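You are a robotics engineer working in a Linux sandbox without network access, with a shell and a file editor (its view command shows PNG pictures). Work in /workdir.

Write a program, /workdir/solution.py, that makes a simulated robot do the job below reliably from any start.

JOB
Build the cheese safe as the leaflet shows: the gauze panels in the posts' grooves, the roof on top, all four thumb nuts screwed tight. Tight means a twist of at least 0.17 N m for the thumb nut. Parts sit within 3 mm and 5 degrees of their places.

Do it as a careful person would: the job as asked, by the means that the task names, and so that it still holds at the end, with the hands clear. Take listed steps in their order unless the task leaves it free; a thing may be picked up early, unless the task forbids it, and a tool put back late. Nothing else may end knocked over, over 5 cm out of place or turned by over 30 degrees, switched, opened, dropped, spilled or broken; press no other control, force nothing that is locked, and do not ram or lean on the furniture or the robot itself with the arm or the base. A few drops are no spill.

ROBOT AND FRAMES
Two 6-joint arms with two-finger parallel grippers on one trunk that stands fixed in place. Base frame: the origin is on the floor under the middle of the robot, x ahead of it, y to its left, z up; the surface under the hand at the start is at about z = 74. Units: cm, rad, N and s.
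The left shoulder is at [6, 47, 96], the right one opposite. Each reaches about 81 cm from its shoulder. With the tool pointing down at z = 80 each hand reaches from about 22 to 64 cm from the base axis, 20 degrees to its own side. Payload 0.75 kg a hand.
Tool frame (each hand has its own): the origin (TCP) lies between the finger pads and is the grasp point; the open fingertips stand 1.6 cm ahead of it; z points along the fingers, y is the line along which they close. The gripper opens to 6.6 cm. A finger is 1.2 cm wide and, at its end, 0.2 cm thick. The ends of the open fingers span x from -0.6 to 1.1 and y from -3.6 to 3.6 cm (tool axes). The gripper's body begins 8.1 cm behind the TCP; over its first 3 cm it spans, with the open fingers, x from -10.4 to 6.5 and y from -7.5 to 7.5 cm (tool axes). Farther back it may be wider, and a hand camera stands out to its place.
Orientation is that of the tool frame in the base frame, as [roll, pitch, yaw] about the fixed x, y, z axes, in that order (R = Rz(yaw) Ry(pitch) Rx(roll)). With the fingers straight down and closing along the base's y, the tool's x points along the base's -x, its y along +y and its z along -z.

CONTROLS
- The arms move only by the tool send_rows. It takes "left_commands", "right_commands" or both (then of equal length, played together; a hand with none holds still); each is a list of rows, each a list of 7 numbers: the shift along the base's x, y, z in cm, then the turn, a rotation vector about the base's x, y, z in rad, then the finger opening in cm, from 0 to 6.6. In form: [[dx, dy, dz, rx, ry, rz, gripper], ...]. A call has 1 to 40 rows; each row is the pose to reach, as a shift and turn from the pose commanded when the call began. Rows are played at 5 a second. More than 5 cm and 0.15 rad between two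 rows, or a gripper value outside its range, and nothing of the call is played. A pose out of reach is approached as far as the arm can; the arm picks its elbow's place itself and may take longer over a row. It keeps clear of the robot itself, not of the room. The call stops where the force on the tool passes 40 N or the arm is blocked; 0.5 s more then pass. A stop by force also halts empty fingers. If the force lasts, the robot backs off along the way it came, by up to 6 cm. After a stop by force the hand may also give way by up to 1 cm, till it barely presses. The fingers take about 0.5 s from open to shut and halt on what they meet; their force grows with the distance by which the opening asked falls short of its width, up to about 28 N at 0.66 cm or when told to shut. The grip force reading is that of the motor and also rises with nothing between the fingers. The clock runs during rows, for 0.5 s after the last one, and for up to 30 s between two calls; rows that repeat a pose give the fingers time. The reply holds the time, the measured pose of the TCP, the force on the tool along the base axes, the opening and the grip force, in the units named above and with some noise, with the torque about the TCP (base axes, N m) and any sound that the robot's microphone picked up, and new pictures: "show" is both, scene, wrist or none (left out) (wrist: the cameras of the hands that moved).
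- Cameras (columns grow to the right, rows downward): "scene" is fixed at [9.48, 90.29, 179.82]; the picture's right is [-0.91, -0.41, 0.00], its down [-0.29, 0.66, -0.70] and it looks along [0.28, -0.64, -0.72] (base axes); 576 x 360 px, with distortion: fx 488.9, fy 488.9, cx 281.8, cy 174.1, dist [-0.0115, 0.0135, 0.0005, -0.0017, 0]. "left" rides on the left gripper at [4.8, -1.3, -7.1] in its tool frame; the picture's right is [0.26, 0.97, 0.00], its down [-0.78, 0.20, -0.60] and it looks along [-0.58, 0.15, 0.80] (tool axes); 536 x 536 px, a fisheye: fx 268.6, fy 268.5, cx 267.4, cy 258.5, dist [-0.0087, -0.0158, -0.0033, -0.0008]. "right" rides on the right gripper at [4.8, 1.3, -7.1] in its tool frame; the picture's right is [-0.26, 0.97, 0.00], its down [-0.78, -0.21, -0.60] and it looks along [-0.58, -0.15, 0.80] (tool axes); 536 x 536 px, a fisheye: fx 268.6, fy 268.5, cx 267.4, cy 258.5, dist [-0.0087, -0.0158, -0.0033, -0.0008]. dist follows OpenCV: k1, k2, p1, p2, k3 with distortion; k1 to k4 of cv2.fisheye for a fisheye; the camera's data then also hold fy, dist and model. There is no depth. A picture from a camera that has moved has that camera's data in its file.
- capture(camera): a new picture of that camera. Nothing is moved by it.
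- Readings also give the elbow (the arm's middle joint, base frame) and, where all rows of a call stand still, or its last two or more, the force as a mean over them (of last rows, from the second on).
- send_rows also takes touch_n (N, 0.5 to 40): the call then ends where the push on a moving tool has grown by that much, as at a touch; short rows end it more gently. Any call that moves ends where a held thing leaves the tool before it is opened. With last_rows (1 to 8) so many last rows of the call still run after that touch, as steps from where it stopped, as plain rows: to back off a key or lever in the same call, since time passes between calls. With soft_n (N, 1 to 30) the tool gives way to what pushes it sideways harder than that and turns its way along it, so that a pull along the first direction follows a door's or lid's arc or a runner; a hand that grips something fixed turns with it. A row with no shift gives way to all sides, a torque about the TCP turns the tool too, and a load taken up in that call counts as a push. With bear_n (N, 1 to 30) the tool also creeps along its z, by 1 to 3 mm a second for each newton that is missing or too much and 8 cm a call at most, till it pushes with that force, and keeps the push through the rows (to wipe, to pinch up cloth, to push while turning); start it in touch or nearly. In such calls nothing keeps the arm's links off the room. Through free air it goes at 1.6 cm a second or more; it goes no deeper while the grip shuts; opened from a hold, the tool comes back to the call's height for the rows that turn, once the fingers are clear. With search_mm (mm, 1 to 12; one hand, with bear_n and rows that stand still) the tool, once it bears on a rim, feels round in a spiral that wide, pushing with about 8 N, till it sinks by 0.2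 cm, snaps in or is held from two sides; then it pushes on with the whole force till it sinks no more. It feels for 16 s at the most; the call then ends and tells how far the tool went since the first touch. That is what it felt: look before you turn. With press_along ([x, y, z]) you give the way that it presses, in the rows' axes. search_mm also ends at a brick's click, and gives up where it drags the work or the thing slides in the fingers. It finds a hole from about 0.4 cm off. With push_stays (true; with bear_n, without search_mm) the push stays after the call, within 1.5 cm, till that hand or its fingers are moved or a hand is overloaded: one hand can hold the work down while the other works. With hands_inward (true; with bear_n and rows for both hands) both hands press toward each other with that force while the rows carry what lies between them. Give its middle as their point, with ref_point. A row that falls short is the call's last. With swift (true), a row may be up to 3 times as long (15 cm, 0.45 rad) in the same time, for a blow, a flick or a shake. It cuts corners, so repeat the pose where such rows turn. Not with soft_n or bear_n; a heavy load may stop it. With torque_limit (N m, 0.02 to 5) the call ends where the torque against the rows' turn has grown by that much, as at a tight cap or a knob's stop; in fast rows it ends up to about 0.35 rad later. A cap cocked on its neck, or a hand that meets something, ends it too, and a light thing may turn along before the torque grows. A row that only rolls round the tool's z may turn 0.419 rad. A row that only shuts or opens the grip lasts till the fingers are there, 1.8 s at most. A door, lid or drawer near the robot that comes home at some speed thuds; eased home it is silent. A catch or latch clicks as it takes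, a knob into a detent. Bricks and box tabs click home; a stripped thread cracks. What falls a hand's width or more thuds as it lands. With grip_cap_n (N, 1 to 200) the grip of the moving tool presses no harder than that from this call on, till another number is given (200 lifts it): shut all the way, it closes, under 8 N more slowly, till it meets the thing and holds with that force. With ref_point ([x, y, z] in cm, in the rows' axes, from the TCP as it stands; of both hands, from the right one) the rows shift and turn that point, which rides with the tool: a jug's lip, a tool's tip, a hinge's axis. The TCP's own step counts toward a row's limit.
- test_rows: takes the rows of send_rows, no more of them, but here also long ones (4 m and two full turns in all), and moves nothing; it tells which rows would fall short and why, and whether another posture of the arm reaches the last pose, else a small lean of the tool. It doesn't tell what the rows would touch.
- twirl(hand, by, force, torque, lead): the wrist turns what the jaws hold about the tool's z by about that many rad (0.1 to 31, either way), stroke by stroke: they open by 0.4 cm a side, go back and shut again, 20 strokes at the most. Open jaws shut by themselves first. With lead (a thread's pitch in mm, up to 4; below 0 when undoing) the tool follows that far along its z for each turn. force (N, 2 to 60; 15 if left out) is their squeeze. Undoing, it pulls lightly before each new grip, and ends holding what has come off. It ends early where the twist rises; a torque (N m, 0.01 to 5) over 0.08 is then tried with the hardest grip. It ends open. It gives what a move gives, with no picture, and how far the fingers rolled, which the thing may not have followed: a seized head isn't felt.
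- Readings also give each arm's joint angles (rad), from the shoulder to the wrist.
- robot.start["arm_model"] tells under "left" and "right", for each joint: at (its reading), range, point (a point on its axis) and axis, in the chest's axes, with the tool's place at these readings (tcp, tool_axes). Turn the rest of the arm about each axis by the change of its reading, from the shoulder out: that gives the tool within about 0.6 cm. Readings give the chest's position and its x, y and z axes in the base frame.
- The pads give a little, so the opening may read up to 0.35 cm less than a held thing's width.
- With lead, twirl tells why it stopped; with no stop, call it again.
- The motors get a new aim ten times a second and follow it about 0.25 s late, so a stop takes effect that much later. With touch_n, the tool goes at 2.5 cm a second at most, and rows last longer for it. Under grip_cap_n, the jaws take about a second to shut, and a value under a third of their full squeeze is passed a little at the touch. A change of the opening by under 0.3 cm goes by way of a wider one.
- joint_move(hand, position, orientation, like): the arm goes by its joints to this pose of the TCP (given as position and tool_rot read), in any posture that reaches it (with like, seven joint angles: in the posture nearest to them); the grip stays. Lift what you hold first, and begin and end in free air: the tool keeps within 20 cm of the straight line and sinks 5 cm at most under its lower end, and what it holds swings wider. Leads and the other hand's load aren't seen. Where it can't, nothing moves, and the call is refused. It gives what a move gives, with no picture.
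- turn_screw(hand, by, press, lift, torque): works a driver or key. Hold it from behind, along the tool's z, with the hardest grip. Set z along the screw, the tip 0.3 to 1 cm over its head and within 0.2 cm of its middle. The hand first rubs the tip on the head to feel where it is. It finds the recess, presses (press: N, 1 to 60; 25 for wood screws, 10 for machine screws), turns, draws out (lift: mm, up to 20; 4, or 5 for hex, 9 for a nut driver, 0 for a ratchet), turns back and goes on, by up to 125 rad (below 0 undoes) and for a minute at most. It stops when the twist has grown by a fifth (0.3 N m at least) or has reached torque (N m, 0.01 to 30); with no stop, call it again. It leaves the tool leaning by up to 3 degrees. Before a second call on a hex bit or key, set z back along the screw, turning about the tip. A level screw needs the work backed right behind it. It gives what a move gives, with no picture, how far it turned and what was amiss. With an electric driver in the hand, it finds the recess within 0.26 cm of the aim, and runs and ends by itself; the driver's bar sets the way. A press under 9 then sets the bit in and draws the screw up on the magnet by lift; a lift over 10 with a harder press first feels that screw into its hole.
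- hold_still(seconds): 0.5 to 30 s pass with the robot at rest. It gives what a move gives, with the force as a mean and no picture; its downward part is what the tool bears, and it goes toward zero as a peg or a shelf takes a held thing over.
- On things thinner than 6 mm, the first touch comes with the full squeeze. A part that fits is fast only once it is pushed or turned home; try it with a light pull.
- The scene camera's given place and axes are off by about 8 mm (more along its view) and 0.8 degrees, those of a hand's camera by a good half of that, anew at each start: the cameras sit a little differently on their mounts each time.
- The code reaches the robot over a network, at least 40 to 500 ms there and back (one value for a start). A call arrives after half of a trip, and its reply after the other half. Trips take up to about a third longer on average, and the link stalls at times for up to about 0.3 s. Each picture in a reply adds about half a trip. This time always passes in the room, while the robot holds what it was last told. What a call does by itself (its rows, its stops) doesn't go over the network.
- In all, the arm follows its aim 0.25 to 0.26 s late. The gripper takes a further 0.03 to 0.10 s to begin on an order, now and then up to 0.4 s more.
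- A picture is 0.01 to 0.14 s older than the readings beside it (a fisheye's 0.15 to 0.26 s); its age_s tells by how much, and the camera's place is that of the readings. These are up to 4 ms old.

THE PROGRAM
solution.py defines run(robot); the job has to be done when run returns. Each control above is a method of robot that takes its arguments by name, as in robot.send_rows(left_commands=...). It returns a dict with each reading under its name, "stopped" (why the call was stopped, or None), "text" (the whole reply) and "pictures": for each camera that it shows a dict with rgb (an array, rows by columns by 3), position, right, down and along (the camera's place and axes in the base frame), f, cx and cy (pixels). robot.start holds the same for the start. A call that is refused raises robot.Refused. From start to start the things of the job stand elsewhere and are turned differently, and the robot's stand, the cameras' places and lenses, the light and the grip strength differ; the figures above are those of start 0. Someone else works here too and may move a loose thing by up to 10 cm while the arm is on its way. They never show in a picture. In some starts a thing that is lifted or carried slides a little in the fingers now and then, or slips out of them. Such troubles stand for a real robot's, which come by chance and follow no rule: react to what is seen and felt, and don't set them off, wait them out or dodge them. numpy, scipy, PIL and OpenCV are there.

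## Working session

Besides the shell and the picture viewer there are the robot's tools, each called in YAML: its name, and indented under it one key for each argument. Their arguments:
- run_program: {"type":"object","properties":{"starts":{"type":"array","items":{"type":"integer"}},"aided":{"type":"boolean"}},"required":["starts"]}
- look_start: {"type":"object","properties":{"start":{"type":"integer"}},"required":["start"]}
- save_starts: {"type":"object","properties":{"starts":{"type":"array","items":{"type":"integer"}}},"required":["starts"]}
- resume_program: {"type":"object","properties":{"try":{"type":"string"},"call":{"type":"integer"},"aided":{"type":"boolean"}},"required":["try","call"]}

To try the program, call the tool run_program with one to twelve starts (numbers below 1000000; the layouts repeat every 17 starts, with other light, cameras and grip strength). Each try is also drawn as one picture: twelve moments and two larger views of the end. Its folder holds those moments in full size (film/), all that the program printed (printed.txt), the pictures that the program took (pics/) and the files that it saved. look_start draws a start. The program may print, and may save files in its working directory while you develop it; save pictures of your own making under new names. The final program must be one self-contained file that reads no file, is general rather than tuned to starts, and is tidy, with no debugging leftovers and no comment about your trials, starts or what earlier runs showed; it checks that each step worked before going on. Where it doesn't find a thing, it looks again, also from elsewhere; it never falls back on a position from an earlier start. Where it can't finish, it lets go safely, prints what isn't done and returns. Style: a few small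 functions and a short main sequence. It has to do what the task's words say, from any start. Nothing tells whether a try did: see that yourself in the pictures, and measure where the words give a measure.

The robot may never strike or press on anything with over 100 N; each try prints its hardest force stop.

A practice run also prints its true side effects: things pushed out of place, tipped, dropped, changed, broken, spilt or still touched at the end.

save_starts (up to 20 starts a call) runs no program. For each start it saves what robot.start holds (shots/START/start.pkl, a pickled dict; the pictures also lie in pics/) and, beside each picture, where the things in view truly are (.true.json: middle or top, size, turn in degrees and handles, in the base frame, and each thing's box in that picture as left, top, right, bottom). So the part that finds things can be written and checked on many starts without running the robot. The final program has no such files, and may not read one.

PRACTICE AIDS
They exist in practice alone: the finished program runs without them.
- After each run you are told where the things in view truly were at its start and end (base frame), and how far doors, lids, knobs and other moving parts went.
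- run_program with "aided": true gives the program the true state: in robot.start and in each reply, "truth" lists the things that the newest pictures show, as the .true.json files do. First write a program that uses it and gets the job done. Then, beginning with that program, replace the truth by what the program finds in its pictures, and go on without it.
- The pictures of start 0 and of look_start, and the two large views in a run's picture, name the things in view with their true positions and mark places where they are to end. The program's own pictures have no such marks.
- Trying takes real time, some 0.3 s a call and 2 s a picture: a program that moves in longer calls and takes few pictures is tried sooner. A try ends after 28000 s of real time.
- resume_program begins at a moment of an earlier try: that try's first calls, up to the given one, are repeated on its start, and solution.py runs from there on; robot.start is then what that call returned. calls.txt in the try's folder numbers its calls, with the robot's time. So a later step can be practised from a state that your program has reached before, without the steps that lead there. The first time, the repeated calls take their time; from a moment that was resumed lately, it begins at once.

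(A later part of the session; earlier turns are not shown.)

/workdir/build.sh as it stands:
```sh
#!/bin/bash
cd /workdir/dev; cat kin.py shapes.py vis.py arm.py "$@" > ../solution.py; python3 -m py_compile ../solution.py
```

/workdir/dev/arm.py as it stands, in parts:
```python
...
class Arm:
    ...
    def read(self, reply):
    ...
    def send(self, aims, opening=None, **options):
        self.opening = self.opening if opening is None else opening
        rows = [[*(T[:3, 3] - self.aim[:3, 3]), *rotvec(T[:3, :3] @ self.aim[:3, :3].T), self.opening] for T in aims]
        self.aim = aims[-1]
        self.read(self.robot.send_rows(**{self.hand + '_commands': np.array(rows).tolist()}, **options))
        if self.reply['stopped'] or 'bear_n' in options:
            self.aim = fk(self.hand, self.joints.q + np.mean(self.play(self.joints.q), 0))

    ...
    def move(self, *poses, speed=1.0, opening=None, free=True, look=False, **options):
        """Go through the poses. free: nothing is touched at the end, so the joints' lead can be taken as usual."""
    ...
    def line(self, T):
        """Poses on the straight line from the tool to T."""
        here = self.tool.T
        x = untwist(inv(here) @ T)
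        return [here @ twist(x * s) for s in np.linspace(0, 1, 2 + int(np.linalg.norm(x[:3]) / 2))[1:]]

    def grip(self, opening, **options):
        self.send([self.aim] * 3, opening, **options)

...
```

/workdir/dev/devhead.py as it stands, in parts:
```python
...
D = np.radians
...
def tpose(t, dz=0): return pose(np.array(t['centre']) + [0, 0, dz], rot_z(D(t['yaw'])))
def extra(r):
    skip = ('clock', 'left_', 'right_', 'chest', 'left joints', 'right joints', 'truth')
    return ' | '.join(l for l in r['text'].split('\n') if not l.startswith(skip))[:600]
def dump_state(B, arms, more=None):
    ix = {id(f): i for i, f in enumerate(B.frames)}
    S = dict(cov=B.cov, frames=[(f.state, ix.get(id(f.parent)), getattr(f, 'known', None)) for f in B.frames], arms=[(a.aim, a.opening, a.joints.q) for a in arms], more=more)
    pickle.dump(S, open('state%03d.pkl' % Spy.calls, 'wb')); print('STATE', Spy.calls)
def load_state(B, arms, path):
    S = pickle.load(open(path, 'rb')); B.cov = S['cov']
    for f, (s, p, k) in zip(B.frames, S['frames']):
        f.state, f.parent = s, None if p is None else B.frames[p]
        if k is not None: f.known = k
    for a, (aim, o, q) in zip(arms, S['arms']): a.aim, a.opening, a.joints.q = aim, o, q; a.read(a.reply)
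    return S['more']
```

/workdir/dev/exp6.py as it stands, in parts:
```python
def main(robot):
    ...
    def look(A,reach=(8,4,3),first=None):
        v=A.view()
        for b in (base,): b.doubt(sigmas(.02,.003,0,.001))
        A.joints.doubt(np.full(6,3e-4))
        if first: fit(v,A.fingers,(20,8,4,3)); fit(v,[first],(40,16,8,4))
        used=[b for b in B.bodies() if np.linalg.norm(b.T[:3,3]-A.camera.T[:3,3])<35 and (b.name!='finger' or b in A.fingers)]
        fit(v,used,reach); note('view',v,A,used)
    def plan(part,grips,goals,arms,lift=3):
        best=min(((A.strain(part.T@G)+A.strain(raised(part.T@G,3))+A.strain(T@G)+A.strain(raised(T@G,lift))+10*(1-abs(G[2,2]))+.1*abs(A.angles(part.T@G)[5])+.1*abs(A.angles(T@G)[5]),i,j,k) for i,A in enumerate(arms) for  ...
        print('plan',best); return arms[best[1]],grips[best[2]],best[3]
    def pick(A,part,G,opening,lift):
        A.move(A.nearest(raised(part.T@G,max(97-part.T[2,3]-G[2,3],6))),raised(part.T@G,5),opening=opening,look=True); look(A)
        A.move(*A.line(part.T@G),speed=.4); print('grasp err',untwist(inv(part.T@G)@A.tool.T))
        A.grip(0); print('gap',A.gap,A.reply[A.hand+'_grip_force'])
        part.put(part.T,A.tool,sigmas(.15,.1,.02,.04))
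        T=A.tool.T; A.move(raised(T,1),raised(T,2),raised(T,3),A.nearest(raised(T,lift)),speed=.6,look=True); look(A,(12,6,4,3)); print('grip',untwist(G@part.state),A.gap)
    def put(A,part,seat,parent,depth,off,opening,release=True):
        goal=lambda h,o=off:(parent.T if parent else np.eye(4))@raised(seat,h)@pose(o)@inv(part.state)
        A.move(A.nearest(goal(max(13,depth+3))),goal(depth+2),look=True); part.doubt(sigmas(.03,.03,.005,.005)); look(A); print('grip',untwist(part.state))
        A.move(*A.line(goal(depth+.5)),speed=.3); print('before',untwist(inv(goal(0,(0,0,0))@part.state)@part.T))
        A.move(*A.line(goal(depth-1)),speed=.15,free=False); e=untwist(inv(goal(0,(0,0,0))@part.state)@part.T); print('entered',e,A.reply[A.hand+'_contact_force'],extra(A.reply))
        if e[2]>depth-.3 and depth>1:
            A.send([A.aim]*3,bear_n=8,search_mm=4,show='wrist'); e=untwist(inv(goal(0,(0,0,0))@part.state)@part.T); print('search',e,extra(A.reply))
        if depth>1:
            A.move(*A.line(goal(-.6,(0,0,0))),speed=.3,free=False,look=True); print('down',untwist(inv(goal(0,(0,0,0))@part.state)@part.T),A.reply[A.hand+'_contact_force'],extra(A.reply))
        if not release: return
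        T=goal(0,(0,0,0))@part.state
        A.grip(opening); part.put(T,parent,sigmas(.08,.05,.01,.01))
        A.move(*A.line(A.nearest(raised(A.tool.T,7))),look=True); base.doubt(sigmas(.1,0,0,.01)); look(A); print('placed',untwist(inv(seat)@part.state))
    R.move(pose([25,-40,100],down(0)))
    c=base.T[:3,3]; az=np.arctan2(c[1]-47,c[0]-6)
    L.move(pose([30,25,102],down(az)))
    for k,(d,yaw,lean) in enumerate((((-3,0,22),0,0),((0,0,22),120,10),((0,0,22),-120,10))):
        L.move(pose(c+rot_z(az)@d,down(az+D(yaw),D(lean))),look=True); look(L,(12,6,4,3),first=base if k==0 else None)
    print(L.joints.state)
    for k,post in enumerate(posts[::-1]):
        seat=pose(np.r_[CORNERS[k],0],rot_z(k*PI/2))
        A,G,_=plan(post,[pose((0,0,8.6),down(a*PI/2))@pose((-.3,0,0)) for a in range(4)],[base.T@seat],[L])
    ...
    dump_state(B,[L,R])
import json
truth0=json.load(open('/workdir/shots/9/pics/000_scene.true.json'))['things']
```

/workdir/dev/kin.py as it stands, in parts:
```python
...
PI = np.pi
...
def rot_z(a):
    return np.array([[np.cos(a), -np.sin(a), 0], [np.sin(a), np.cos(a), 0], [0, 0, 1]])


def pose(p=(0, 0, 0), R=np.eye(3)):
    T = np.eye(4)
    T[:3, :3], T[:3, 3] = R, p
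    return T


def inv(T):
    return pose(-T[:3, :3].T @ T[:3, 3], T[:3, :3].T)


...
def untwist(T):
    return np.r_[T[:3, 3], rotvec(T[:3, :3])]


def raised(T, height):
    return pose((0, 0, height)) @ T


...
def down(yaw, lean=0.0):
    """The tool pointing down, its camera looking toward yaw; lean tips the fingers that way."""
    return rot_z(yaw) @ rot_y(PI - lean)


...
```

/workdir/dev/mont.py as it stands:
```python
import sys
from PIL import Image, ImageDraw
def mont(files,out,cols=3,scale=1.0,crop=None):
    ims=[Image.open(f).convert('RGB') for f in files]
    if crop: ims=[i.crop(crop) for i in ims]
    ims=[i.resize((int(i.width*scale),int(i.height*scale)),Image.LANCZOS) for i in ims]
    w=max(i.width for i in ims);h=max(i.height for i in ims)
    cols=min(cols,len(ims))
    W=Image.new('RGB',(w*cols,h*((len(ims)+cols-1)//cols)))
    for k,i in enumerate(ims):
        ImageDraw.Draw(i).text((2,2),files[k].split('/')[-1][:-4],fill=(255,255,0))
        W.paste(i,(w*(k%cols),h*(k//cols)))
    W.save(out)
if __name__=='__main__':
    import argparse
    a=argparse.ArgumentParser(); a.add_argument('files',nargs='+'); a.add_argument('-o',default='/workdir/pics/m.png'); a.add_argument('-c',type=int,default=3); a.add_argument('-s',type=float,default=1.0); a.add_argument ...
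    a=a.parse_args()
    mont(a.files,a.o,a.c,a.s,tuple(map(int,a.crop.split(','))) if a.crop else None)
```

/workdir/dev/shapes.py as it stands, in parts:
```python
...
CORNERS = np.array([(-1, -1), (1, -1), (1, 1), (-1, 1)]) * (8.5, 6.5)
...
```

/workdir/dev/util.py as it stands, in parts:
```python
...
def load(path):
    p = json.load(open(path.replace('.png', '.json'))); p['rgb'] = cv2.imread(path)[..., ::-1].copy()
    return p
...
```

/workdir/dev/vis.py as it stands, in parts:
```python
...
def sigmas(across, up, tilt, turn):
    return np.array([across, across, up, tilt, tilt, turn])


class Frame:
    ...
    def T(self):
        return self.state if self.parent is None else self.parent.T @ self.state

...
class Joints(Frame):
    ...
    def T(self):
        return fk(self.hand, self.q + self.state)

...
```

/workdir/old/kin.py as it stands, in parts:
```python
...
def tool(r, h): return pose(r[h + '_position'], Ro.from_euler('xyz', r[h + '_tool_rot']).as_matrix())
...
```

View /workdir/pics/m.png

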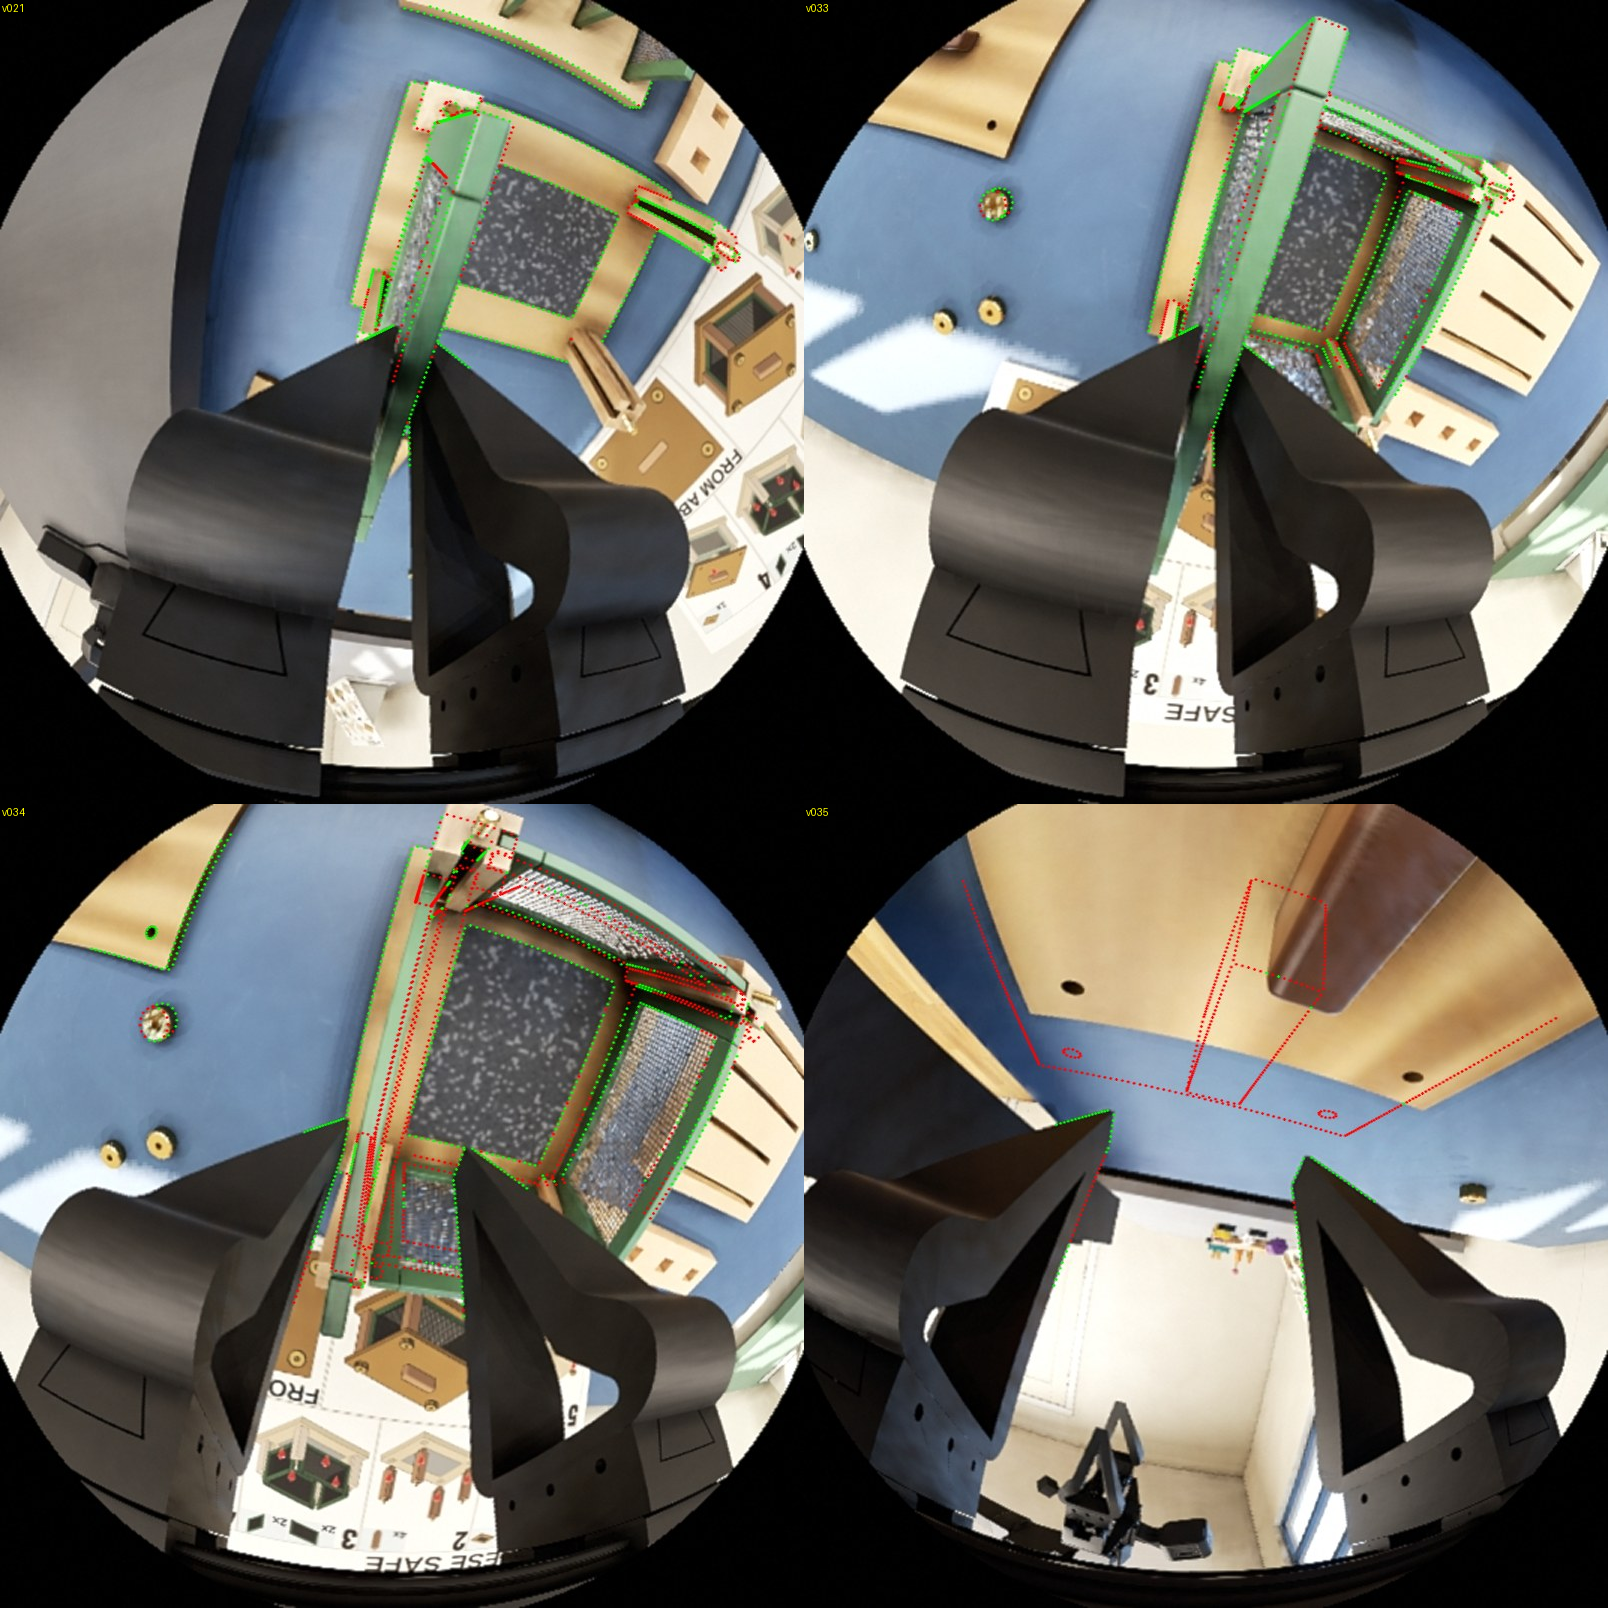

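```bash
cd /workdir; cat > dev/t10.py <<'E'
exec(open('/workdir/dev/util.py').read())
L=pickle.load(open(sys.argv[1]+'/log.pkl','rb'))
prev=None
for i,l in enumerate(L):
    if l['kind']=='move' and l['h']=='left':
        c=L[i-1]; n=len(c['kw']['left_commands'])
        if prev is not None:
            print(f"{n:2d} {c['real']:4.1f}",' |'.join(f"{(g-p)*1000:6.0f}{'+' if w>0 else '-' if w<0 else ' '}{(q-g)*1000:5.1f}" for g,p,q,w in zip(l['goal'],prev,l['q'],l['way'])),l['force'])
    if l['kind']=='call': prev2=prev if False else None
    if l['kind']=='move' and l['h']=='left': prev=l['q']
E
python3 dev/t10.py runs/007_start9
```

```text
 9  3.6      7+  2.0 |   308+  0.7 |  -256-  1.7 |     1+  0.4 |   -57-  1.6 |    10+  7.0 [-10.3, 10.3, -3.5]
34  8.8    111+  0.6 |   174+  5.5 |  -247- -4.4 |  -259- -1.3 |   161+  5.5 |  2178+ -0.5 [-11.3, 13.9, -5.5]
24  7.1   -130-  1.8 |    -8- -5.1 |     8+  3.9 |   290+ -4.5 |    -7- -2.8 | -4344-  1.7 [9.2, -9.5, 2.1]
34 10.4     64+ -1.6 |  -294-  4.8 |   548+ -3.2 |  -142-  5.2 |  -784-  2.0 |  2171+-10.3 [10.3, -9.7, 1.2]
16  4.5   -395- -0.6 |   363+  4.1 |  -450+ -7.3 |    -4- -5.1 |   518-  3.4 |   328+  9.7 [3.6, -2.3, 5.2]
 8  2.3      3+  1.9 |    85+ -3.4 |   106+  7.6 |     1  -0.8 |  -193- -6.0 |    -9- -3.4 [1.2, 0.5, 4.6]
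 4  1.8     -2-  0.5 |     3+ -2.2 |    -8-  4.8 |     1+  3.5 |     6+ -1.7 |     3+  1.6 [-15.2, 6.3, 0.2]
 7  2.7     -1  -2.1 |   -43- -0.7 |   -37-  5.6 |     0   3.3 |    80+ -7.0 |     4  -6.1 [-1.5, 0.9, -8.5]
 9  4.6     -0  -2.6 |   -99-  4.3 |  -220--10.1 |     0- -0.7 |   318+  5.9 |     2+ -6.0 [-2.0, 0.5, -9.3]
25  9.0    168+  1.1 |    72+ -2.3 |   193+  3.6 |     6+  2.7 |  -255- -5.7 | -1275-  4.0 [3.8, -1.9, 5.8]
 6  4.2     -3- -0.8 |    42+ -0.1 |    43+ -0.8 |     1+ -2.3 |   -82-  1.0 |   -11-  0.9 [3.0, -2.9, 4.7]
 4  2.2      0+  1.1 |    -0   0.0 |     5+  1.0 |     3+ -3.1 |    -6-  0.2 |    -1-  2.8 [3.8, -1.6, 4.5]
 4  1.6     -1- -1.6 |    -0   2.0 |    -1- -2.7 |     3+  1.9 |    -0   0.8 |    -3- -4.0 [-14.2, 8.8, -1.4]
 4  2.2      2+ -2.1 |    -2-  1.9 |     3+ -3.4 |    -2- -1.7 |    -1-  3.7 |     4+ -5.1 [12.7, -5.9, -6.0]
 4  1.8      2+  0.2 |    -2-  1.6 |     3+ -4.8 |     2+ -1.6 |    -4-  6.5 |     5+  5.9 [12.5, -7.0, -3.2]
13  5.0     -0   0.6 |    36+-13.5 |    29+ -1.4 |     2+ -3.2 |   -68-  4.3 |    -7-  3.1 [6.5, -2.8, 16.9]
 6  3.3      0  -0.3 |    16+-18.7 |     9+ -3.5 |     0   6.2 |   -25-  9.2 |    -0- -6.0 [5.1, -2.1, 20.5]
 6  3.5      0   0.0 |   -10-  2.2 |    -6-  0.7 |    -0   0.9 |    15+ -3.1 |     0+ -3.7 [2.4, -2.0, -8.3]
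 6  2.5      0  -0.7 |    16+ -9.4 |     9+ -3.9 |     0+  0.9 |   -26- 12.1 |    -1- -0.5 [7.7, -2.9, 17.1]
 7  2.8      2   0.3 |   -90- -3.7 |   -82-  6.0 |    -3- -1.2 |   170+ -3.0 |     2+ -1.6 [-2.3, 1.1, -8.0]
 6  1.7     -0   0.4 |   -50- -1.8 |  -125-  5.6 |    -1- -0.1 |   175+ -3.7 |     3+  2.3 [-1.4, 0.1, -8.2]
23  6.1   -278- -2.2 |    17+ -1.5 |   156+  0.7 |   -15- -3.2 |  -149- -1.6 |  1182- -1.5 [3.8, -2.5, 6.5]
 8  2.3      3+  0.8 |    97+  2.3 |    95+ -3.4 |     1  -1.5 |  -191-  2.0 |     3+  4.4 [2.1, -0.7, 5.1]
 4  1.2     -1-  0.8 |    -2-  1.1 |     3+ -1.2 |     2+  6.3 |    -2- -1.1 |    -4- -3.4 [13.9, -5.0, -2.8]
 7  3.4     -0   0.2 |   -47-  0.6 |   -33- -0.1 |    -1   2.2 |    80+  3.2 |    -2+ -2.3 [-2.4, 0.4, -8.6]
 9  4.1     -0   1.4 |  -104-  3.8 |  -216- -7.6 |    -0- -5.0 |   321+  5.9 |     2+  2.4 [-1.8, -0.1, -8.1]
18  7.5    555+  4.6 |  -264+ -4.7 |   705+ -0.9 |    15+  0.6 |  -474-  0.2 |   679-  4.1 [2.4, -2.7, 4.8]
 6  4.5     -6- -0.6 |    70+ -1.2 |    42+ -0.2 |     5+ -0.6 |  -104- -1.6 |    -8-  0.2 [2.1, -3.0, 5.8]
 4  2.8      0   0.0 |     4+ -0.7 |     1+  3.6 |     3+ -4.2 |    -1- -5.3 |    -2-  3.9 [0.5, -0.7, 3.4]
 4  1.8     -0  -0.9 |     1+  2.0 |    -4-  2.1 |     4+ -2.2 |     5+  1.1 |    -4-  1.6 [-5.9, 6.9, -3.5]
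 4  2.6      1+ -0.0 |    -2-  1.6 |    -2- -2.8 |     2+  7.8 |    -1-  0.3 |    -2- -9.3 [-0.2, -0.3, -6.8]
 4  1.9     -0   0.3 |    -2-  1.3 |     3+  1.3 |    -8- -3.9 |    -0- -5.2 |     9+ -0.9 [8.7, -10.4, -1.6]
13  5.6     -0-  0.6 |    53+-16.9 |    23+ -7.5 |     6+ -4.2 |   -73- 23.0 |    -2-  4.9 [-0.7, 0.0, 23.2]
 8  3.9     -5   4.2 |  -126-  1.0 |   -83- -0.0 |     4- -7.3 |   212+  4.6 |    -4+ 13.4 [-0.7, 1.6, -9.0]
 6  2.1     -1  -1.9 |   -81- -2.3 |  -119-  0.8 |    -2-  2.7 |   199+  1.7 |     3+ -5.9 [-0.4, 0.7, -8.1]
39  8.3   -665- -0.1 |   382+  0.8 |  -345+  1.0 |   -21- -6.2 |   -21- -1.6 | -2361-  4.8 [2.3, -1.6, 5.8]
 8  2.1      0  -1.7 |    99+ -3.7 |    93+  4.7 |     4+  2.2 |  -192- -1.8 |    -4-  2.5 [3.4, -0.7, 6.2]
 4  1.2      2+ -0.8 |     4+  4.3 |    -5- -5.4 |    -2-  3.1 |     2+  4.6 |    -3- -4.2 [-14.6, 3.9, 0.7]
 7  2.7      1   2.5 |   -47- -0.6 |   -35-  3.8 |    -2  -3.8 |    83+ -0.6 |    -2  -4.0 [-3.0, 0.5, -8.4]
 9  5.3      0   2.7 |  -111- -2.1 |  -211-  5.4 |     1+ -0.1 |   322+ -4.3 |    -2- -1.7 [-2.3, 0.4, -8.4]
 3  3.6    847+  3.8 |   117+  3.1 |   127+ -7.2 |    -3- -5.8 |  -251-  6.4 |  2567+ 10.1 [2.9, -3.5, 5.4]
 6  4.2     -6- -2.1 |    45+ -2.4 |    46+ -0.7 |    12+  6.1 |   -91-  0.8 |   -15- -2.3 [2.2, -4.4, 5.1]
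 4  2.4      2+  0.8 |     4+  5.8 |     2+  0.4 |    -6- -2.4 |    -3-  0.2 |     1+ -1.9 [-0.9, 1.7, 2.5]
 4  1.9     -1- -1.4 |    -6-  3.6 |    -0--10.8 |     2+  4.7 |    -0   3.3 |     2+ -2.8 [-1.8, 1.3, -8.2]
 4  1.8      1+ -0.5 |    -4- -1.9 |    11+ -1.3 |    -5- -1.6 |    -3-  2.9 |     3+ -2.4 [9.0, -13.7, -4.1]
 4  2.5      0+  1.2 |     2+  4.0 |     1+  2.4 |     2+ -0.4 |    -3-  5.5 |     2+ -2.7 [-1.2, 3.0, 1.4]
12  5.1     -1- -0.1 |    35+-15.4 |    21+  1.4 |     0+  3.1 |   -68-  7.5 |     3+  0.8 [0.3, -1.2, 15.4]
 7  3.0     -1  -4.8 |   -88- -3.6 |   -89- -4.1 |    -0   3.9 |   187+  2.0 |    -1+ -8.8 [-1.7, 2.9, -7.3]
 6  2.5      0  -0.8 |   -52- -3.8 |  -125-  7.1 |    -1   1.1 |   177+ -3.9 |     1+ -1.6 [-1.3, 2.7, -7.9]
25  6.2   -976- -2.1 |    19+  4.7 |   160+ -5.6 |    -5- -4.4 |  -179-  3.3 | -1093-  1.6 [3.2, -0.1, 6.8]
 8  1.7      2+  2.9 |    94+ -0.9 |    99+ -4.4 |     3+  4.4 |  -198-  5.2 |    -1-  4.8 [3.9, 0.8, 6.1]
 4  1.2     -3- -0.5 |     1+  1.8 |     4+  0.7 |    -4- -2.0 |    -5- -2.8 |    -5- -3.5 [4.4, 0.1, 5.0]
 7  2.8      0  -1.6 |   -47-  2.7 |   -32-  0.7 |     0   1.4 |    80+  1.3 |    -0- -5.7 [-2.4, -1.1, -10.1]
 9  4.8      0  -3.3 |  -113-  1.6 |  -209- -2.4 |     1   0.4 |   322+ -2.1 |    -1- -2.1 [-2.1, -0.2, -9.6]
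39 12.5    720+  0.8 |   460+ -0.7 |  -473+  6.1 |     6+  6.8 |    18-  0.5 | -2286-  9.2 [5.6, -4.4, 5.1]
 6  4.1     -1- -0.4 |    27+  7.0 |    54+-10.3 |   -10- -7.4 |   -85-  9.2 |    -9-  5.4 [0.6, -0.1, 4.5]
 4  2.3      1+ -0.5 |    -6- -3.2 |    13+ -0.3 |     7+  4.7 |   -12-  1.0 |    -5- -1.7 [19.2, -18.1, -1.8]
 4  1.6      1+  0.4 |     3+  0.8 |     0+  6.8 |    -5- -2.5 |    -1- -5.2 |     2+  2.3 [-0.1, 0.3, 3.1]
 4  1.8     -0-  0.5 |    -1- -3.0 |    -7-  3.5 |     3+  0.5 |     5+  1.5 |    -2- -1.3 [-3.1, 1.8, -8.6]
 4  1.9     -1-  0.1 |     3+ -1.7 |    -4-  3.1 |    -1-  0.3 |    -2- -5.1 |     1+ -1.2 [-16.6, 15.3, -1.2]
13  5.1     -0  -0.2 |    29+-11.9 |    28+  1.0 |    -0   1.2 |   -54- -7.0 |     1+  0.1 [5.1, -5.7, 10.6]
 7  2.9     -0  -0.7 |   -52- -7.5 |  -121-  9.5 |    -1  -4.9 |   184+ -4.7 |    -0+  1.5 [-1.5, 1.5, -7.7]
 6  1.7      0  -1.4 |   -68- 14.3 |   -77--30.9 |    -0   0.1 |   145+ 22.1 |    -0- -8.1 [-2.6, 2.4, -9.1]
```

```bash
cd /workdir; cut -c1-150 runs/006_start19/printed.txt | head -64; python3 - <<'E'
import pickle
L=pickle.load(open('/workdir/runs/006_start19/log.pkl','rb'))
for r in L[2:14]: print(r['left_joint angles'], r['left_position'], r['left_tool_rot'])
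E
```

```text
[0.  0.3 0. ] [-3.94  1.3  -6.4 ] [-3.  4. 14.  2. -1.  3.] [-6.91  0.58  0.7 ]
[0.  0.6 0. ] [-3.86  1.24 -6.5 ] [-3.  5. 14.  3. -1.  1.] [-6.98 -0.    1.8 ]
[0.  0.9 0. ] [-3.78  1.17 -6.6 ] [-3.  5. 13.  3. -1.  1.] [-6.69  0.53  1.5 ]
[0.  1.2 0. ] [-3.64  1.19 -6.6 ] [-3.  4. 15.  3. -3.  0.] [-3.6  -0.87  2.8 ]
[0.  1.5 0. ] [-3.64  1.19 -6.8 ] [-3.  4. 15.  3. -4.  0.] [-3.04 -0.16  2.5 ]
[0.  1.8 0. ] [-3.64  1.19 -6.9 ] [-3.  5. 16.  3. -4.  0.] [-2.24  0.22  2.  ]
[0.  2.1 0. ] [-3.58  1.27 -7.2 ] [-3.  5. 16.  3. -5. -0.] [-2.64  0.03  2.  ]
[0.  2.4 0. ] [-3.58  1.27 -7.3 ] [-3.  5. 16.  3. -5. -0.] [-3.81  0.32  2.7 ]
[0.  2.7 0. ] [-3.51  1.35 -7.4 ] [-4.  5. 16.  3. -5. -0.] [-7.29 -0.4   1.3 ]
[0. 3. 0.] [-3.29  1.31 -7.2 ] [-4.  6. 14.  3. -4. -0.] [-16.59  -0.11  -1.2 ]
[0.  3.3 0. ] [-3.09  1.4  -7.2 ] [-3.  7. 12.  2. -3. -2.] [-11.8   -0.81   0.7 ]
[0.  3.6 0. ] [-3.03  1.48 -7.2 ] [-3.  7. 12.  2. -3. -2.] [-10.98   0.08   0.6 ]
[0.  3.9 0. ] [-2.95  1.42 -7.  ] [-3.  7. 11.  2. -2. -2.] [-9.98 -1.08  1.5 ]
[0.  4.2 0. ] [-2.92  2.28 -7.3 ] [-5.  6. 14.  2. -6. -3.] [-5.25 -0.22  2.5 ]
[0.  4.5 0. ] [-2.85  2.36 -7.4 ] [-5.  7. 14.  2. -6. -4.] [-4.58 -0.99  2.3 ]
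[0.  4.8 0. ] [-2.91  2.78 -7.6 ] [-6.  7. 14.  2. -7. -4.] [ 2.   -0.04  2.7 ]
[0.  4.5 0. ] [-2.98  2.84 -7.7 ] [-6.  8. 12.  2. -4. -4.] [ 2.39 -0.35  3.2 ]
[0.  4.2 0. ] [-3.06  2.9  -7.9 ] [-6.  8. 13.  2. -5. -5.] [-4.28 -1.74  1.1 ]
[0.  3.9 0. ] [-3.06  2.9  -8.  ] [-6.  8. 14.  2. -5. -5.] [-2.88 -0.92  1.1 ]
[0.  3.6 0. ] [-3.    2.98 -8.1 ] [-6.  8. 13.  2. -5. -5.] [-5.77 -0.57  1.7 ]
[0.  3.3 0. ] [-3.    2.98 -8.1 ] [-6.  8. 13.  2. -5. -5.] [-5.95 -0.3   1.9 ]
[0. 3. 0.] [-3.    2.98 -8.2 ] [-6.  8. 13.  2. -6. -5.] [ 2.29 -0.65  3.7 ]
[0.  2.7 0. ] [-3.    2.98 -8.3 ] [-6.  8. 14.  2. -6. -5.] [-13.91  -0.43  -0.2 ]
[0.  2.4 0. ] [-2.86  3.   -8.3 ] [-6.  9. 13.  2. -6. -5.] [-13.2    0.16   0.  ]
[0.  2.1 0. ] [-2.78  2.94 -8.3 ] [-6.  9. 12.  2. -5. -5.] [-3.37  0.73  1.2 ]
[0.  1.8 0. ] [-2.84  2.86 -8.4 ] [-6.  9. 13.  2. -6. -4.] [-2.02  0.82  0.8 ]
[0.5 1.8 0. ] [-2.48  2.83 -8.4 ] [-6. 10. 10.  2. -5. -4.] [-13.52  -0.09  -0.6 ]
[1.  1.8 0. ] [-2.34  2.85 -8.3 ] [-6. 11.  9.  2. -4. -4.] [-13.    0.9  -1.4]
[1.5 1.8 0. ] [-2.27  2.79 -8.3 ] [-6. 11.  9.  2. -4. -4.] [-11.79  -0.31  -0.2 ]
[2.  1.8 0. ] [-2.19  2.72 -8.3 ] [-6. 10. 11.  2. -7. -4.] [-15.75   0.63  -0.9 ]
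[2.5 1.8 0. ] [-1.65  2.43 -6.9 ] [-5.  9.  7.  2. -5. -4.] [-18.97   0.73  -2.5 ]
[3.  1.8 0. ] [-0.61  2.63 -6.8 ] [-6. 13. -0.  2. -1. -4.] [-19.55   0.81  -1.8 ]
[3.5 1.8 0. ] [ 0.39  2.61 -6.4 ] [-6. 17. -8.  2.  3. -4.] [-18.16   1.12  -0.5 ]
[4.  1.8 0. ] [ 1.41  2.45 -6.3 ] [ -5.  19. -12.   2.   3.  -4.] [-18.13  -0.3   -1.4 ]
[4.5 1.8 0. ] [ 1.94  2.16 -6.7 ] [ -5.  22. -17.   2.   6.  -5.] [-19.58  -0.69  -0.9 ]
[5.  1.8 0. ] [ 2.02  2.1  -6.7 ] [ -5.  23. -17.   2.   6.  -5.] [-12.32  -0.66  -1.2 ]
[5.5 1.8 0. ] [ 2.46  2.01 -6.5 ] [ -4.  24. -21.   2.   8.  -5.] [-19.69   0.79  -1.7 ]
[6.  1.8 0. ] [ 2.93  2.28 -6.5 ] [ -5.  26. -24.   2.   9.  -5.] [-19.76   0.21  -1.5 ]
[6.5 1.8 0. ] [ 3.07  2.3  -6.4 ] [ -5.  26. -25.   2.  10.  -5.] [-18.14  -0.8   -1.8 ]
[7.  1.8 0. ] [ 3.29  2.26 -7.  ] [ -5.  29. -29.   2.  12.  -5.] [-18.74   0.05  -2.  ]
[7.5 1.8 0. ] [ 4.08  2.14 -7.3 ] [ -5.  33. -34.   2.  14.  -5.] [-19.04   0.16  -1.9 ]
[8.  1.8 0. ] [ 4.22  2.16 -7.3 ] [ -5.  34. -35.   2.  14.  -5.] [-18.4    0.16  -0.5 ]
[8.5 1.8 0. ] [ 4.38  2.03 -7.2 ] [ -4.  34. -36.   2.  15.  -5.] [-16.08   1.02  -0.7 ]
[9.  1.8 0. ] [ 4.82  1.95 -7.5 ] [ -4.  36. -39.   2.  16.  -5.] [-19.61   0.73  -0.9 ]
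[9.5 1.8 0. ] [ 6.3   2.06 -6.8 ] [ -4.  41. -51.   2.  23.  -5.] [-19.22  -0.72  -2.5 ]
[10.   1.8  0. ] [ 6.44  2.07 -6.7 ] [ -5.  42. -52.   2.  23.  -5.] [-18.82   0.11  -1.8 ]
[10.5  1.8  0. ] [ 6.74  1.97 -6.8 ] [ -4.  43. -54.   2.  24.  -5.] [-19.93  -0.17  -2.1 ]
[10.   1.8  0. ] [ 7.12  1.8  -6.8 ] [ -4.  45. -57.   2.  25.  -4.] [-17.76   0.17  -1.3 ]
[9.  1.8 0. ] [ 6.84  1.77 -7.2 ] [ -4.  45. -56.   2.  25.  -4.] [6.15 0.4  3.  ]
[8.  1.8 0. ] [ 6.46  1.93 -7.6 ] [ -4.  44. -52.   2.  23.  -5.] [ 3.95 -0.3   3.2 ]
[7.  1.8 0. ] [ 5.35  1.65 -9.7 ] [ -4.  45. -47.   2.  21.  -4.] [8.88 0.16 3.6 ]
[6.  1.8 0. ] [  4.17   1.44 -11.4 ] [ -3.  45. -42.   2.  20.  -4.] [7.31 0.26 0.6 ]
[5.  1.8 0. ] [  3.35   1.69 -12.1 ] [ -4.  44. -37.   2.  18.  -4.] [10.4  -0.01  1.3 ]
[4.  1.8 0. ] [  1.51   1.61 -14.8 ] [ -4.  44. -28.   2.  15.  -4.] [13.18 -0.02  1.2 ]
[3.  1.8 0. ] [  0.31   1.53 -16.8 ] [ -4.  44. -22.   2.  12.  -4.] [14.47  0.49  0.1 ]
[2.  1.8 0. ] [ -1.05   1.58 -18.6 ] [ -4.  43. -13.   2.   8.  -4.] [17.39  1.14  0.1 ]
[1.  1.8 0. ] [ -1.41   1.61 -20.  ] [ -4.  45. -11.   1.   6.  -4.] [17.37 -0.5   0.2 ]
[0.  1.8 0. ] [ -3.67   1.47 -22.7 ] [-3. 43.  2.  1.  0. -4.] [20.19  0.34  0.3 ]
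[-1.   1.8  0. ] [ -4.87   1.4  -23.5 ] [-3. 42.  6.  1.  1. -4.] [20.97  1.51 -0.6 ]
[-2.   1.8  0. ] [ -6.39   1.57 -25.  ] [-4. 38. 18.  1. -6. -4.] [22.18 -0.2  -1.2 ]
[-3.   1.8  0. ] [ -7.51   1.43 -24.7 ] [-3. 34. 25.  1. -9. -4.] [21.87 -0.59 -2.8 ]
[0.904, 0.646, 0.0, 1.162, 0.002, 1.351, 0.003] [37.86, 6.39, 89.36] [-3.14, -0.018, 2.241]
[0.906, 0.646, 0.0, 1.162, 0.002, 1.351, 0.002] [37.86, 6.38, 89.35] [-3.139, -0.018, 2.239]
[0.906, 0.646, 0.0, 1.162, 0.002, 1.351, 0.002] [37.86, 6.37, 89.34] [-3.139, -0.018, 2.239]
[0.906, 0.646, 0.0, 1.162, 0.002, 1.349, 0.0] [37.87, 6.36, 89.34] [-3.139, -0.016, 2.238]
[0.906, 0.648, 0.0, 1.162, 0.002, 1.349, 0.0] [37.87, 6.36, 89.32] [-3.139, -0.016, 2.238]
[0.906, 0.648, 0.0, 1.162, 0.002, 1.349, 0.0] [37.87, 6.36, 89.31] [-3.139, -0.016, 2.238]
[0.906, 0.648, 0.0, 1.162, 0.002, 1.349, 0.0] [37.88, 6.36, 89.28] [-3.139, -0.016, 2.238]
[0.906, 0.648, 0.0, 1.162, 0.002, 1.349, 0.0] [37.88, 6.36, 89.27] [-3.139, -0.016, 2.238]
[0.906, 0.648, 0.0, 1.162, 0.002, 1.349, 0.0] [37.89, 6.36, 89.26] [-3.139, -0.016, 2.238]
[0.906, 0.648, 0.0, 1.161, 0.002, 1.349, 0.0] [37.9, 6.34, 89.28] [-3.139, -0.016, 2.238]
[0.904, 0.648, 0.0, 1.161, 0.002, 1.349, -0.002] [37.92, 6.33, 89.28] [-3.14, -0.016, 2.236]
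[0.904, 0.648, 0.0, 1.161, 0.002, 1.349, -0.002] [37.93, 6.33, 89.28] [-3.14, -0.016, 2.236]
```

```bash
cd /workdir
python3 - <<'E'
s=open('/workdir/dev/exp6.py').read()
head=s[:s.index("    R.move(pose([25,-40,100]")]
head=head.replace("""look(A)
        A.move(*A.line(part.T@G),speed=.4)""","""look(A)
        if part.score<.3:
            t=min((t for t in A.reply['truth'] if part.name in t['name']),key=lambda t:np.linalg.norm(t['centre']-part.T[:3,3])); print('MOVED',t)
            part.put(tpose(t,-t['size'][2]/2),None,sigmas(.3,.03,.001,.03)); A.move(raised(part.T@G,7),look=True); look(A,(20,8,4,3))
        A.move(*A.line(part.T@G),speed=.4)""")
head=head.replace("""        if e[2]>depth-.3 and depth>1:
            A.send([A.aim]*3,bear_n=8,search_mm=4,show='wrist'); e=untwist(inv(goal(0,(0,0,0))@part.state)@part.T); print('search',e,extra(A.reply))
""","").replace("goal(-.6,","goal(-.35,")
open('/workdir/dev/exp7h.py','w').write("import json\ntruth0=json.load(open('/workdir/shots/9/pics/000_scene.true.json'))['things']\n"+head)
E
cat > dev/exp7.py <<'E'
    load_state(B,[L,R],'/workdir/runs/008_start9/state078.pkl')
    for panel,k,off in ((pan[3],2,(0,0,0)),):
        seats=[pose(np.r_[(CORNERS[k]+CORNERS[(k+1)%4])/2,0],rot_z(k*PI/2+a)) for a in (0,PI)]
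        A,G,j=plan(panel,[pose((0,0,9.1),down(a*PI,D(l))) for a in range(2) for l in (0,15,30)],[base.T@s for s in seats],[L],12)
        pick(A,panel,G,3,14.5); put(A,panel,seats[j],base,9.8,off,3)
        dump_state(B,[L,R])
    seats=[pose((0,0,9.8),rot_z(a)) for a in (0,PI)]
    A,G,j=plan(roof,[pose((0,0,2.9),down(a*PI,D(l))) for a in range(2) for l in (0,15,25,35,45)],[base.T@s for s in seats],[L])
    pick(A,roof,G,5,17); put(A,roof,seats[j],base,1.6,(0,0,0),5)
    dump_state(B,[L,R])
    nut=nuts[3]; seats=[pose(np.r_[CORNERS[0],10.6],rot_z(a*PI/6)) for a in range(12)]
    A,G,j=plan(nut,[pose((0,0,.85),down(a*PI/6,D(l)))@pose((-.3,0,-1.1)) for a in range(12) for l in (30,40)],[base.T@s for s in seats],[L])
    pick(A,nut,G,4.5,17); put(A,nut,seats[j],base,.8,(0,0,0),4.5,False)
    dump_state(B,[L,R],j)
    A.send([A.aim],show='wrist'); print([t for t in A.reply['truth'] if 'nut' in t['name'] or 'roof' in t['name']])
    A.grip(4.5); A.move(*A.line(raised(A.tool.T,3)),look=True); print([t for t in A.reply['truth'] if 'nut' in t['name']])
E
./build.sh devhead.py exp7h.py exp7.py
```

```text
(no output)
```

resume_program:
  try: "008_start9"
  call: 78
  aided: true

```text
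start 9: the program ran to its end; ended at 369 s after 32 calls; force stops 0; side effects: none; picture: runs/009_start9/film.png
truly, at the start (base frame, cm): cheese safe base middle [38.7, 16.8, 75.0], turned -174.0 degrees; corner post middle [50.5, 47.4, 81.0], turned -92.0 degrees; corner post middle [50.3, 41.9, 81.0], turned -92.0 degrees; corner post middle [50.1, 36.4, 81.0], turned -92.0 degrees; corner post middle [49.9, 30.9, 81.0], turned -92.0 degrees; short gauze panel middle [25.9, 39.6, 79.3], turned -88.0 degrees; long gauze panel middle [30.7, 39.8, 79.3], turned -88.0 degrees; short gauze panel middle [35.5, 40.0, 79.3], turned -88.0 degrees; long gauze panel middle [40.3, 40.1, 79.3], turned -88.0 degrees; cheese safe roof middle [29.5, -15.1, 75.9], turned -98.0 degrees; thumb nut middle [56.0, -10.3, 74.6], turned -16.0 degrees; thumb nut middle [50.7, -33.1, 74.6], turned 157.0 degrees; thumb nut middle [53.2, -5.0, 74.6], turned 65.0 degrees; thumb nut middle [43.5, -5.9, 74.6], turned 90.0 degrees; panel holder middle [33.1, 39.9, 75.1], turned -88.0 degrees; post holder middle [50.2, 39.1, 75.0], turned -92.0 degrees
truly, at the end (base frame, cm): cheese safe base middle [38.8, 16.8, 75.0], turned -174.0 degrees; corner post middle [47.8, 11.1, 81.0], turned 96.0 degrees; corner post middle [30.9, 9.5, 81.1], turned 6.0 degrees; corner post middle [29.7, 22.5, 81.0], turned -85.0 degrees; corner post middle [46.6, 24.1, 81.1], turned -175.0 degrees; short gauze panel middle [30.3, 16.0, 80.9], turned -84.0 degrees; long gauze panel middle [39.4, 10.3, 80.8], turned 5.0 degrees; cheese safe roof middle [38.6, 16.8, 87.7], turned 5.0 degrees; thumb nut middle [56.0, -10.3, 74.6], turned -16.0 degrees; thumb nut middle [50.7, -33.1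, 74.6], turned 157.0 degrees; thumb nut middle [53.2, -5.0, 74.6], turned 65.0 degrees; thumb nut middle [46.6, 24.1, 87.9], turned 132.0 degrees; post holder middle [50.0, 39.2, 75.0], turned -92.0 degrees; leaflet middle [67.7, 17.6, 87.3], turned -89.0 degrees; panel holder middle [33.1, 39.9, 75.1], turned -88.0 degrees
 finger:0.96/47 roof:0.63/372
grasp err [-0.     0.123 -0.113  0.001  0.002  0.002]
gap 1.78 32.3
  v006 c15 l finger:1.00/14 finger:0.90/20 roof:0.18/282
grip [ 0.164 -0.13  -0.278  0.028  0.008 -0.011] 1.78
  v007 c17 l finger:1.00/14 finger:0.90/20 roof:0.20/281
grip [ 2.13  -0.118  2.383  0.022 -2.346  0.032]
before [ 0.048  0.117  2.329  0.004 -0.003  0.005]
entered [ 0.28  -0.129  1.512 -0.009 -0.018  0.002] [-2.1, -0.7, 11.7] 
down [ 0.618 -0.376  1.503 -0.024 -0.039 -0.008] [-1.7, -2.5, 19.9] 
  v008 c22 l finger:0.75/51 finger:1.00/47 nh:0.71/21 roof:0.14/279 post:0.00/14 post:0.00/10
placed [-0.002  0.051  0.008  0.001 -0.     0.004]
STATE 22
plan (np.float64(2.4190335094628392), 0, 14, 10)
  v009 c23 l finger:0.98/51 finger:1.00/48 nut:0.56/32 nut:0.50/58
grasp err [-0.1   -0.073 -0.049  0.004  0.001  0.001]
gap 2.22 32.3
  v010 c26 l finger:0.76/33 finger:1.00/41 nut:0.52/27 nut:0.72/25 nut:0.58/65
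grip [ 0.089  0.023 -0.019  0.    -0.007  0.01 ] 2.22
  v011 c27 l finger:0.76/33 finger:0.98/41 base:0.80/50 ph:0.83/135 roof:0.21/276 nut:0.46/65 post:0.00/13 post:0.00/16
grip [ 0.815  0.023  1.805 -2.817 -0.741  0.764]
before [-0.359  0.165  1.991 -0.001  0.016 -0.007]
entered [-0.339 -0.267  0.834 -0.01   0.027  0.003] [-1.2, -0.7, 16.8] 
STATE 29
[{'name': 'cheese safe roof', 'centre': [38.8, 16.8, 87.7], 'size': [21.4, 17.4, 3.8], 'yaw': 5.0, 'tilt': 0, 'foot_top_z': [85.8, 89.6]}, {'name': 'thumb nut', 'centre': [56.0, -10.3, 74.6], 'size': [2.5, 2.5, 1.2], 'yaw': -16.0, 'tilt': 0, 'foot_top_z': [74.0, 75.2]}, {'name': 'thumb nut', 'centre': [50.7, -33.1, 74.6], 'size': [2.5, 2.5, 1.2], 'yaw': 157.0, 'tilt': 0, 'foot_top_z': [74.0, 75.2]}, {'name': 'thumb nut', 'centre': [53.2, -5.0, 74.6], 'size': [2.5, 2.5, 1.2], 'yaw': 65.0, 'tilt': 0, 'foot_top_z': [74.0, 75.2]}, {'name': 'thumb nut', 'centre': [46.9, 24.1, 87.9], 'size': [2.5, 2.5, 1.2], 'yaw': 132.0, 'tilt': 1, 'foot_top_z': [87.3, 88.6]}]
[{'name': 'thumb nut', 'centre': [56.0, -10.3, 74.6], 'size': [2.5, 2.5, 1.2], 'yaw': -16.0, 'tilt': 0, 'foot_top_z': [74.0, 75.2]}, {'name': 'thumb nut', 'centre': [50.7, -33.1, 74.6], 'size': [2.5, 2.5, 1.2], 'yaw': 157.0, 'tilt': 0, 'foot_top_z': [74.0, 75.2]}, {'name': 'thumb nut', 'centre': [53.2, -5.0, 74.6], 'size': [2.5, 2.5, 1.2], 'yaw': 65.0, 'tilt': 0, 'foot_top_z': [74.0, 75.2]}, {'name': 'thumb nut', 'centre': [46.6, 24.1, 87.9], 'size': [2.5, 2.5, 1.2], 'yaw': 132.0, 'tilt': 0, 'foot_top_z': [87.3, 88.5]}]
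calls 32 real 153 in calls 148
```

```bash
cd /workdir; cat runs/009_start9/printed.txt | cut -c1-220 | head -24; P=runs/009_start9; python3 dev/mont.py $P/v005.jpg $P/v006.jpg $P/v008.jpg $P/v010.jpg $P/v011.jpg $(ls $P/pics/*left.png | tail -1) -c 3 -s 0.8; ls $P/pics | head -50
```

```text
plan (np.float64(0.22521710546897095), 0, 0, 0)
  v000 c1 l finger:0.88/52 finger:0.86/50 base:0.65/52 ph:0.58/168 nh:0.99/142 post:0.53/100 panel:0.60/108 panel:0.49/279
grasp err [-0.185  0.084  0.078  0.002 -0.006  0.001]
gap 0.49 32.1
  v001 c4 l finger:1.00/14 finger:1.00/15 ph:0.97/143 nh:1.00/108 panel:0.53/323
grip [-0.128  0.013  0.091  0.003  0.002  0.002] 0.49
  v002 c5 l finger:0.79/14 finger:1.00/14 base:0.98/107 nut:0.81/27 post:0.14/29 post:0.45/83 post:0.58/124 post:0.83/18 panel:0.78/106 panel:0.81/193 panel:0.61/28 panel:0.69/325
grip [0.174 0.014 9.049 0.002 3.139 0.002]
before [-0.003 -0.075 10.33  -0.004 -0.002  0.004]
entered [ 0.097  0.027  8.835  0.003  0.002 -0.001] [2.7, -3.7, 6.1] 
down [ 0.092  0.051 -0.016  0.001 -0.007  0.001] [1.4, -1.8, 7.1] 
  v003 c10 l finger:0.63/52 finger:0.94/50 base:0.97/171 roof:0.99/73 nut:0.44/27 post:0.54/140 post:0.72/176 post:0.55/129 post:0.56/9 panel:0.58/195 panel:0.87/194 panel:0.64/81 panel:0.69/336
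placed [ 0.031  0.027 -0.002 -0.001  0.003 -0.001]
STATE 10
plan (np.float64(5.191674238659051), 0, 4, 1)
  v004 c11 l finger:0.65/51 finger:0.96/47 roof:0.10/394
MOVED {'name': 'cheese safe roof', 'centre': [31.0, -9.5, 75.9], 'size': [21.4, 17.4, 3.8], 'yaw': -98.0, 'tilt': 0, 'foot_top_z': [74.0, 77.8]}
  v005 c12 l finger:0.69/51 finger:0.96/47 roof:0.63/372
grasp err [-0.     0.123 -0.113  0.001  0.002  0.002]
gap 1.78 32.3
  v006 c15 l finger:1.00/14 finger:0.90/20 roof:0.18/282
grip [ 0.164 -0.13  -0.278  0.028  0.008 -0.011] 1.78
  v007 c17 l finger:1.00/14 finger:0.90/20 roof:0.20/281
grip [ 2.13  -0.118  2.383  0.022 -2.346  0.032]
107_left.json
107_left.png
108_left.json
108_left.png
112_left.json
112_left.png
113_left.json
113_left.png
117_left.json
117_left.png
119_left.json
119_left.png
120_left.json
120_left.png
122_left.json
122_left.png
125_left.json
125_left.png
128_left.json
128_left.png
131_left.json
131_left.png
133_left.json
133_left.png
134_left.json
134_left.png
138_left.json
138_left.png
139_left.json
139_left.png
142_left.json
142_left.png
145_left.json
145_left.png
```

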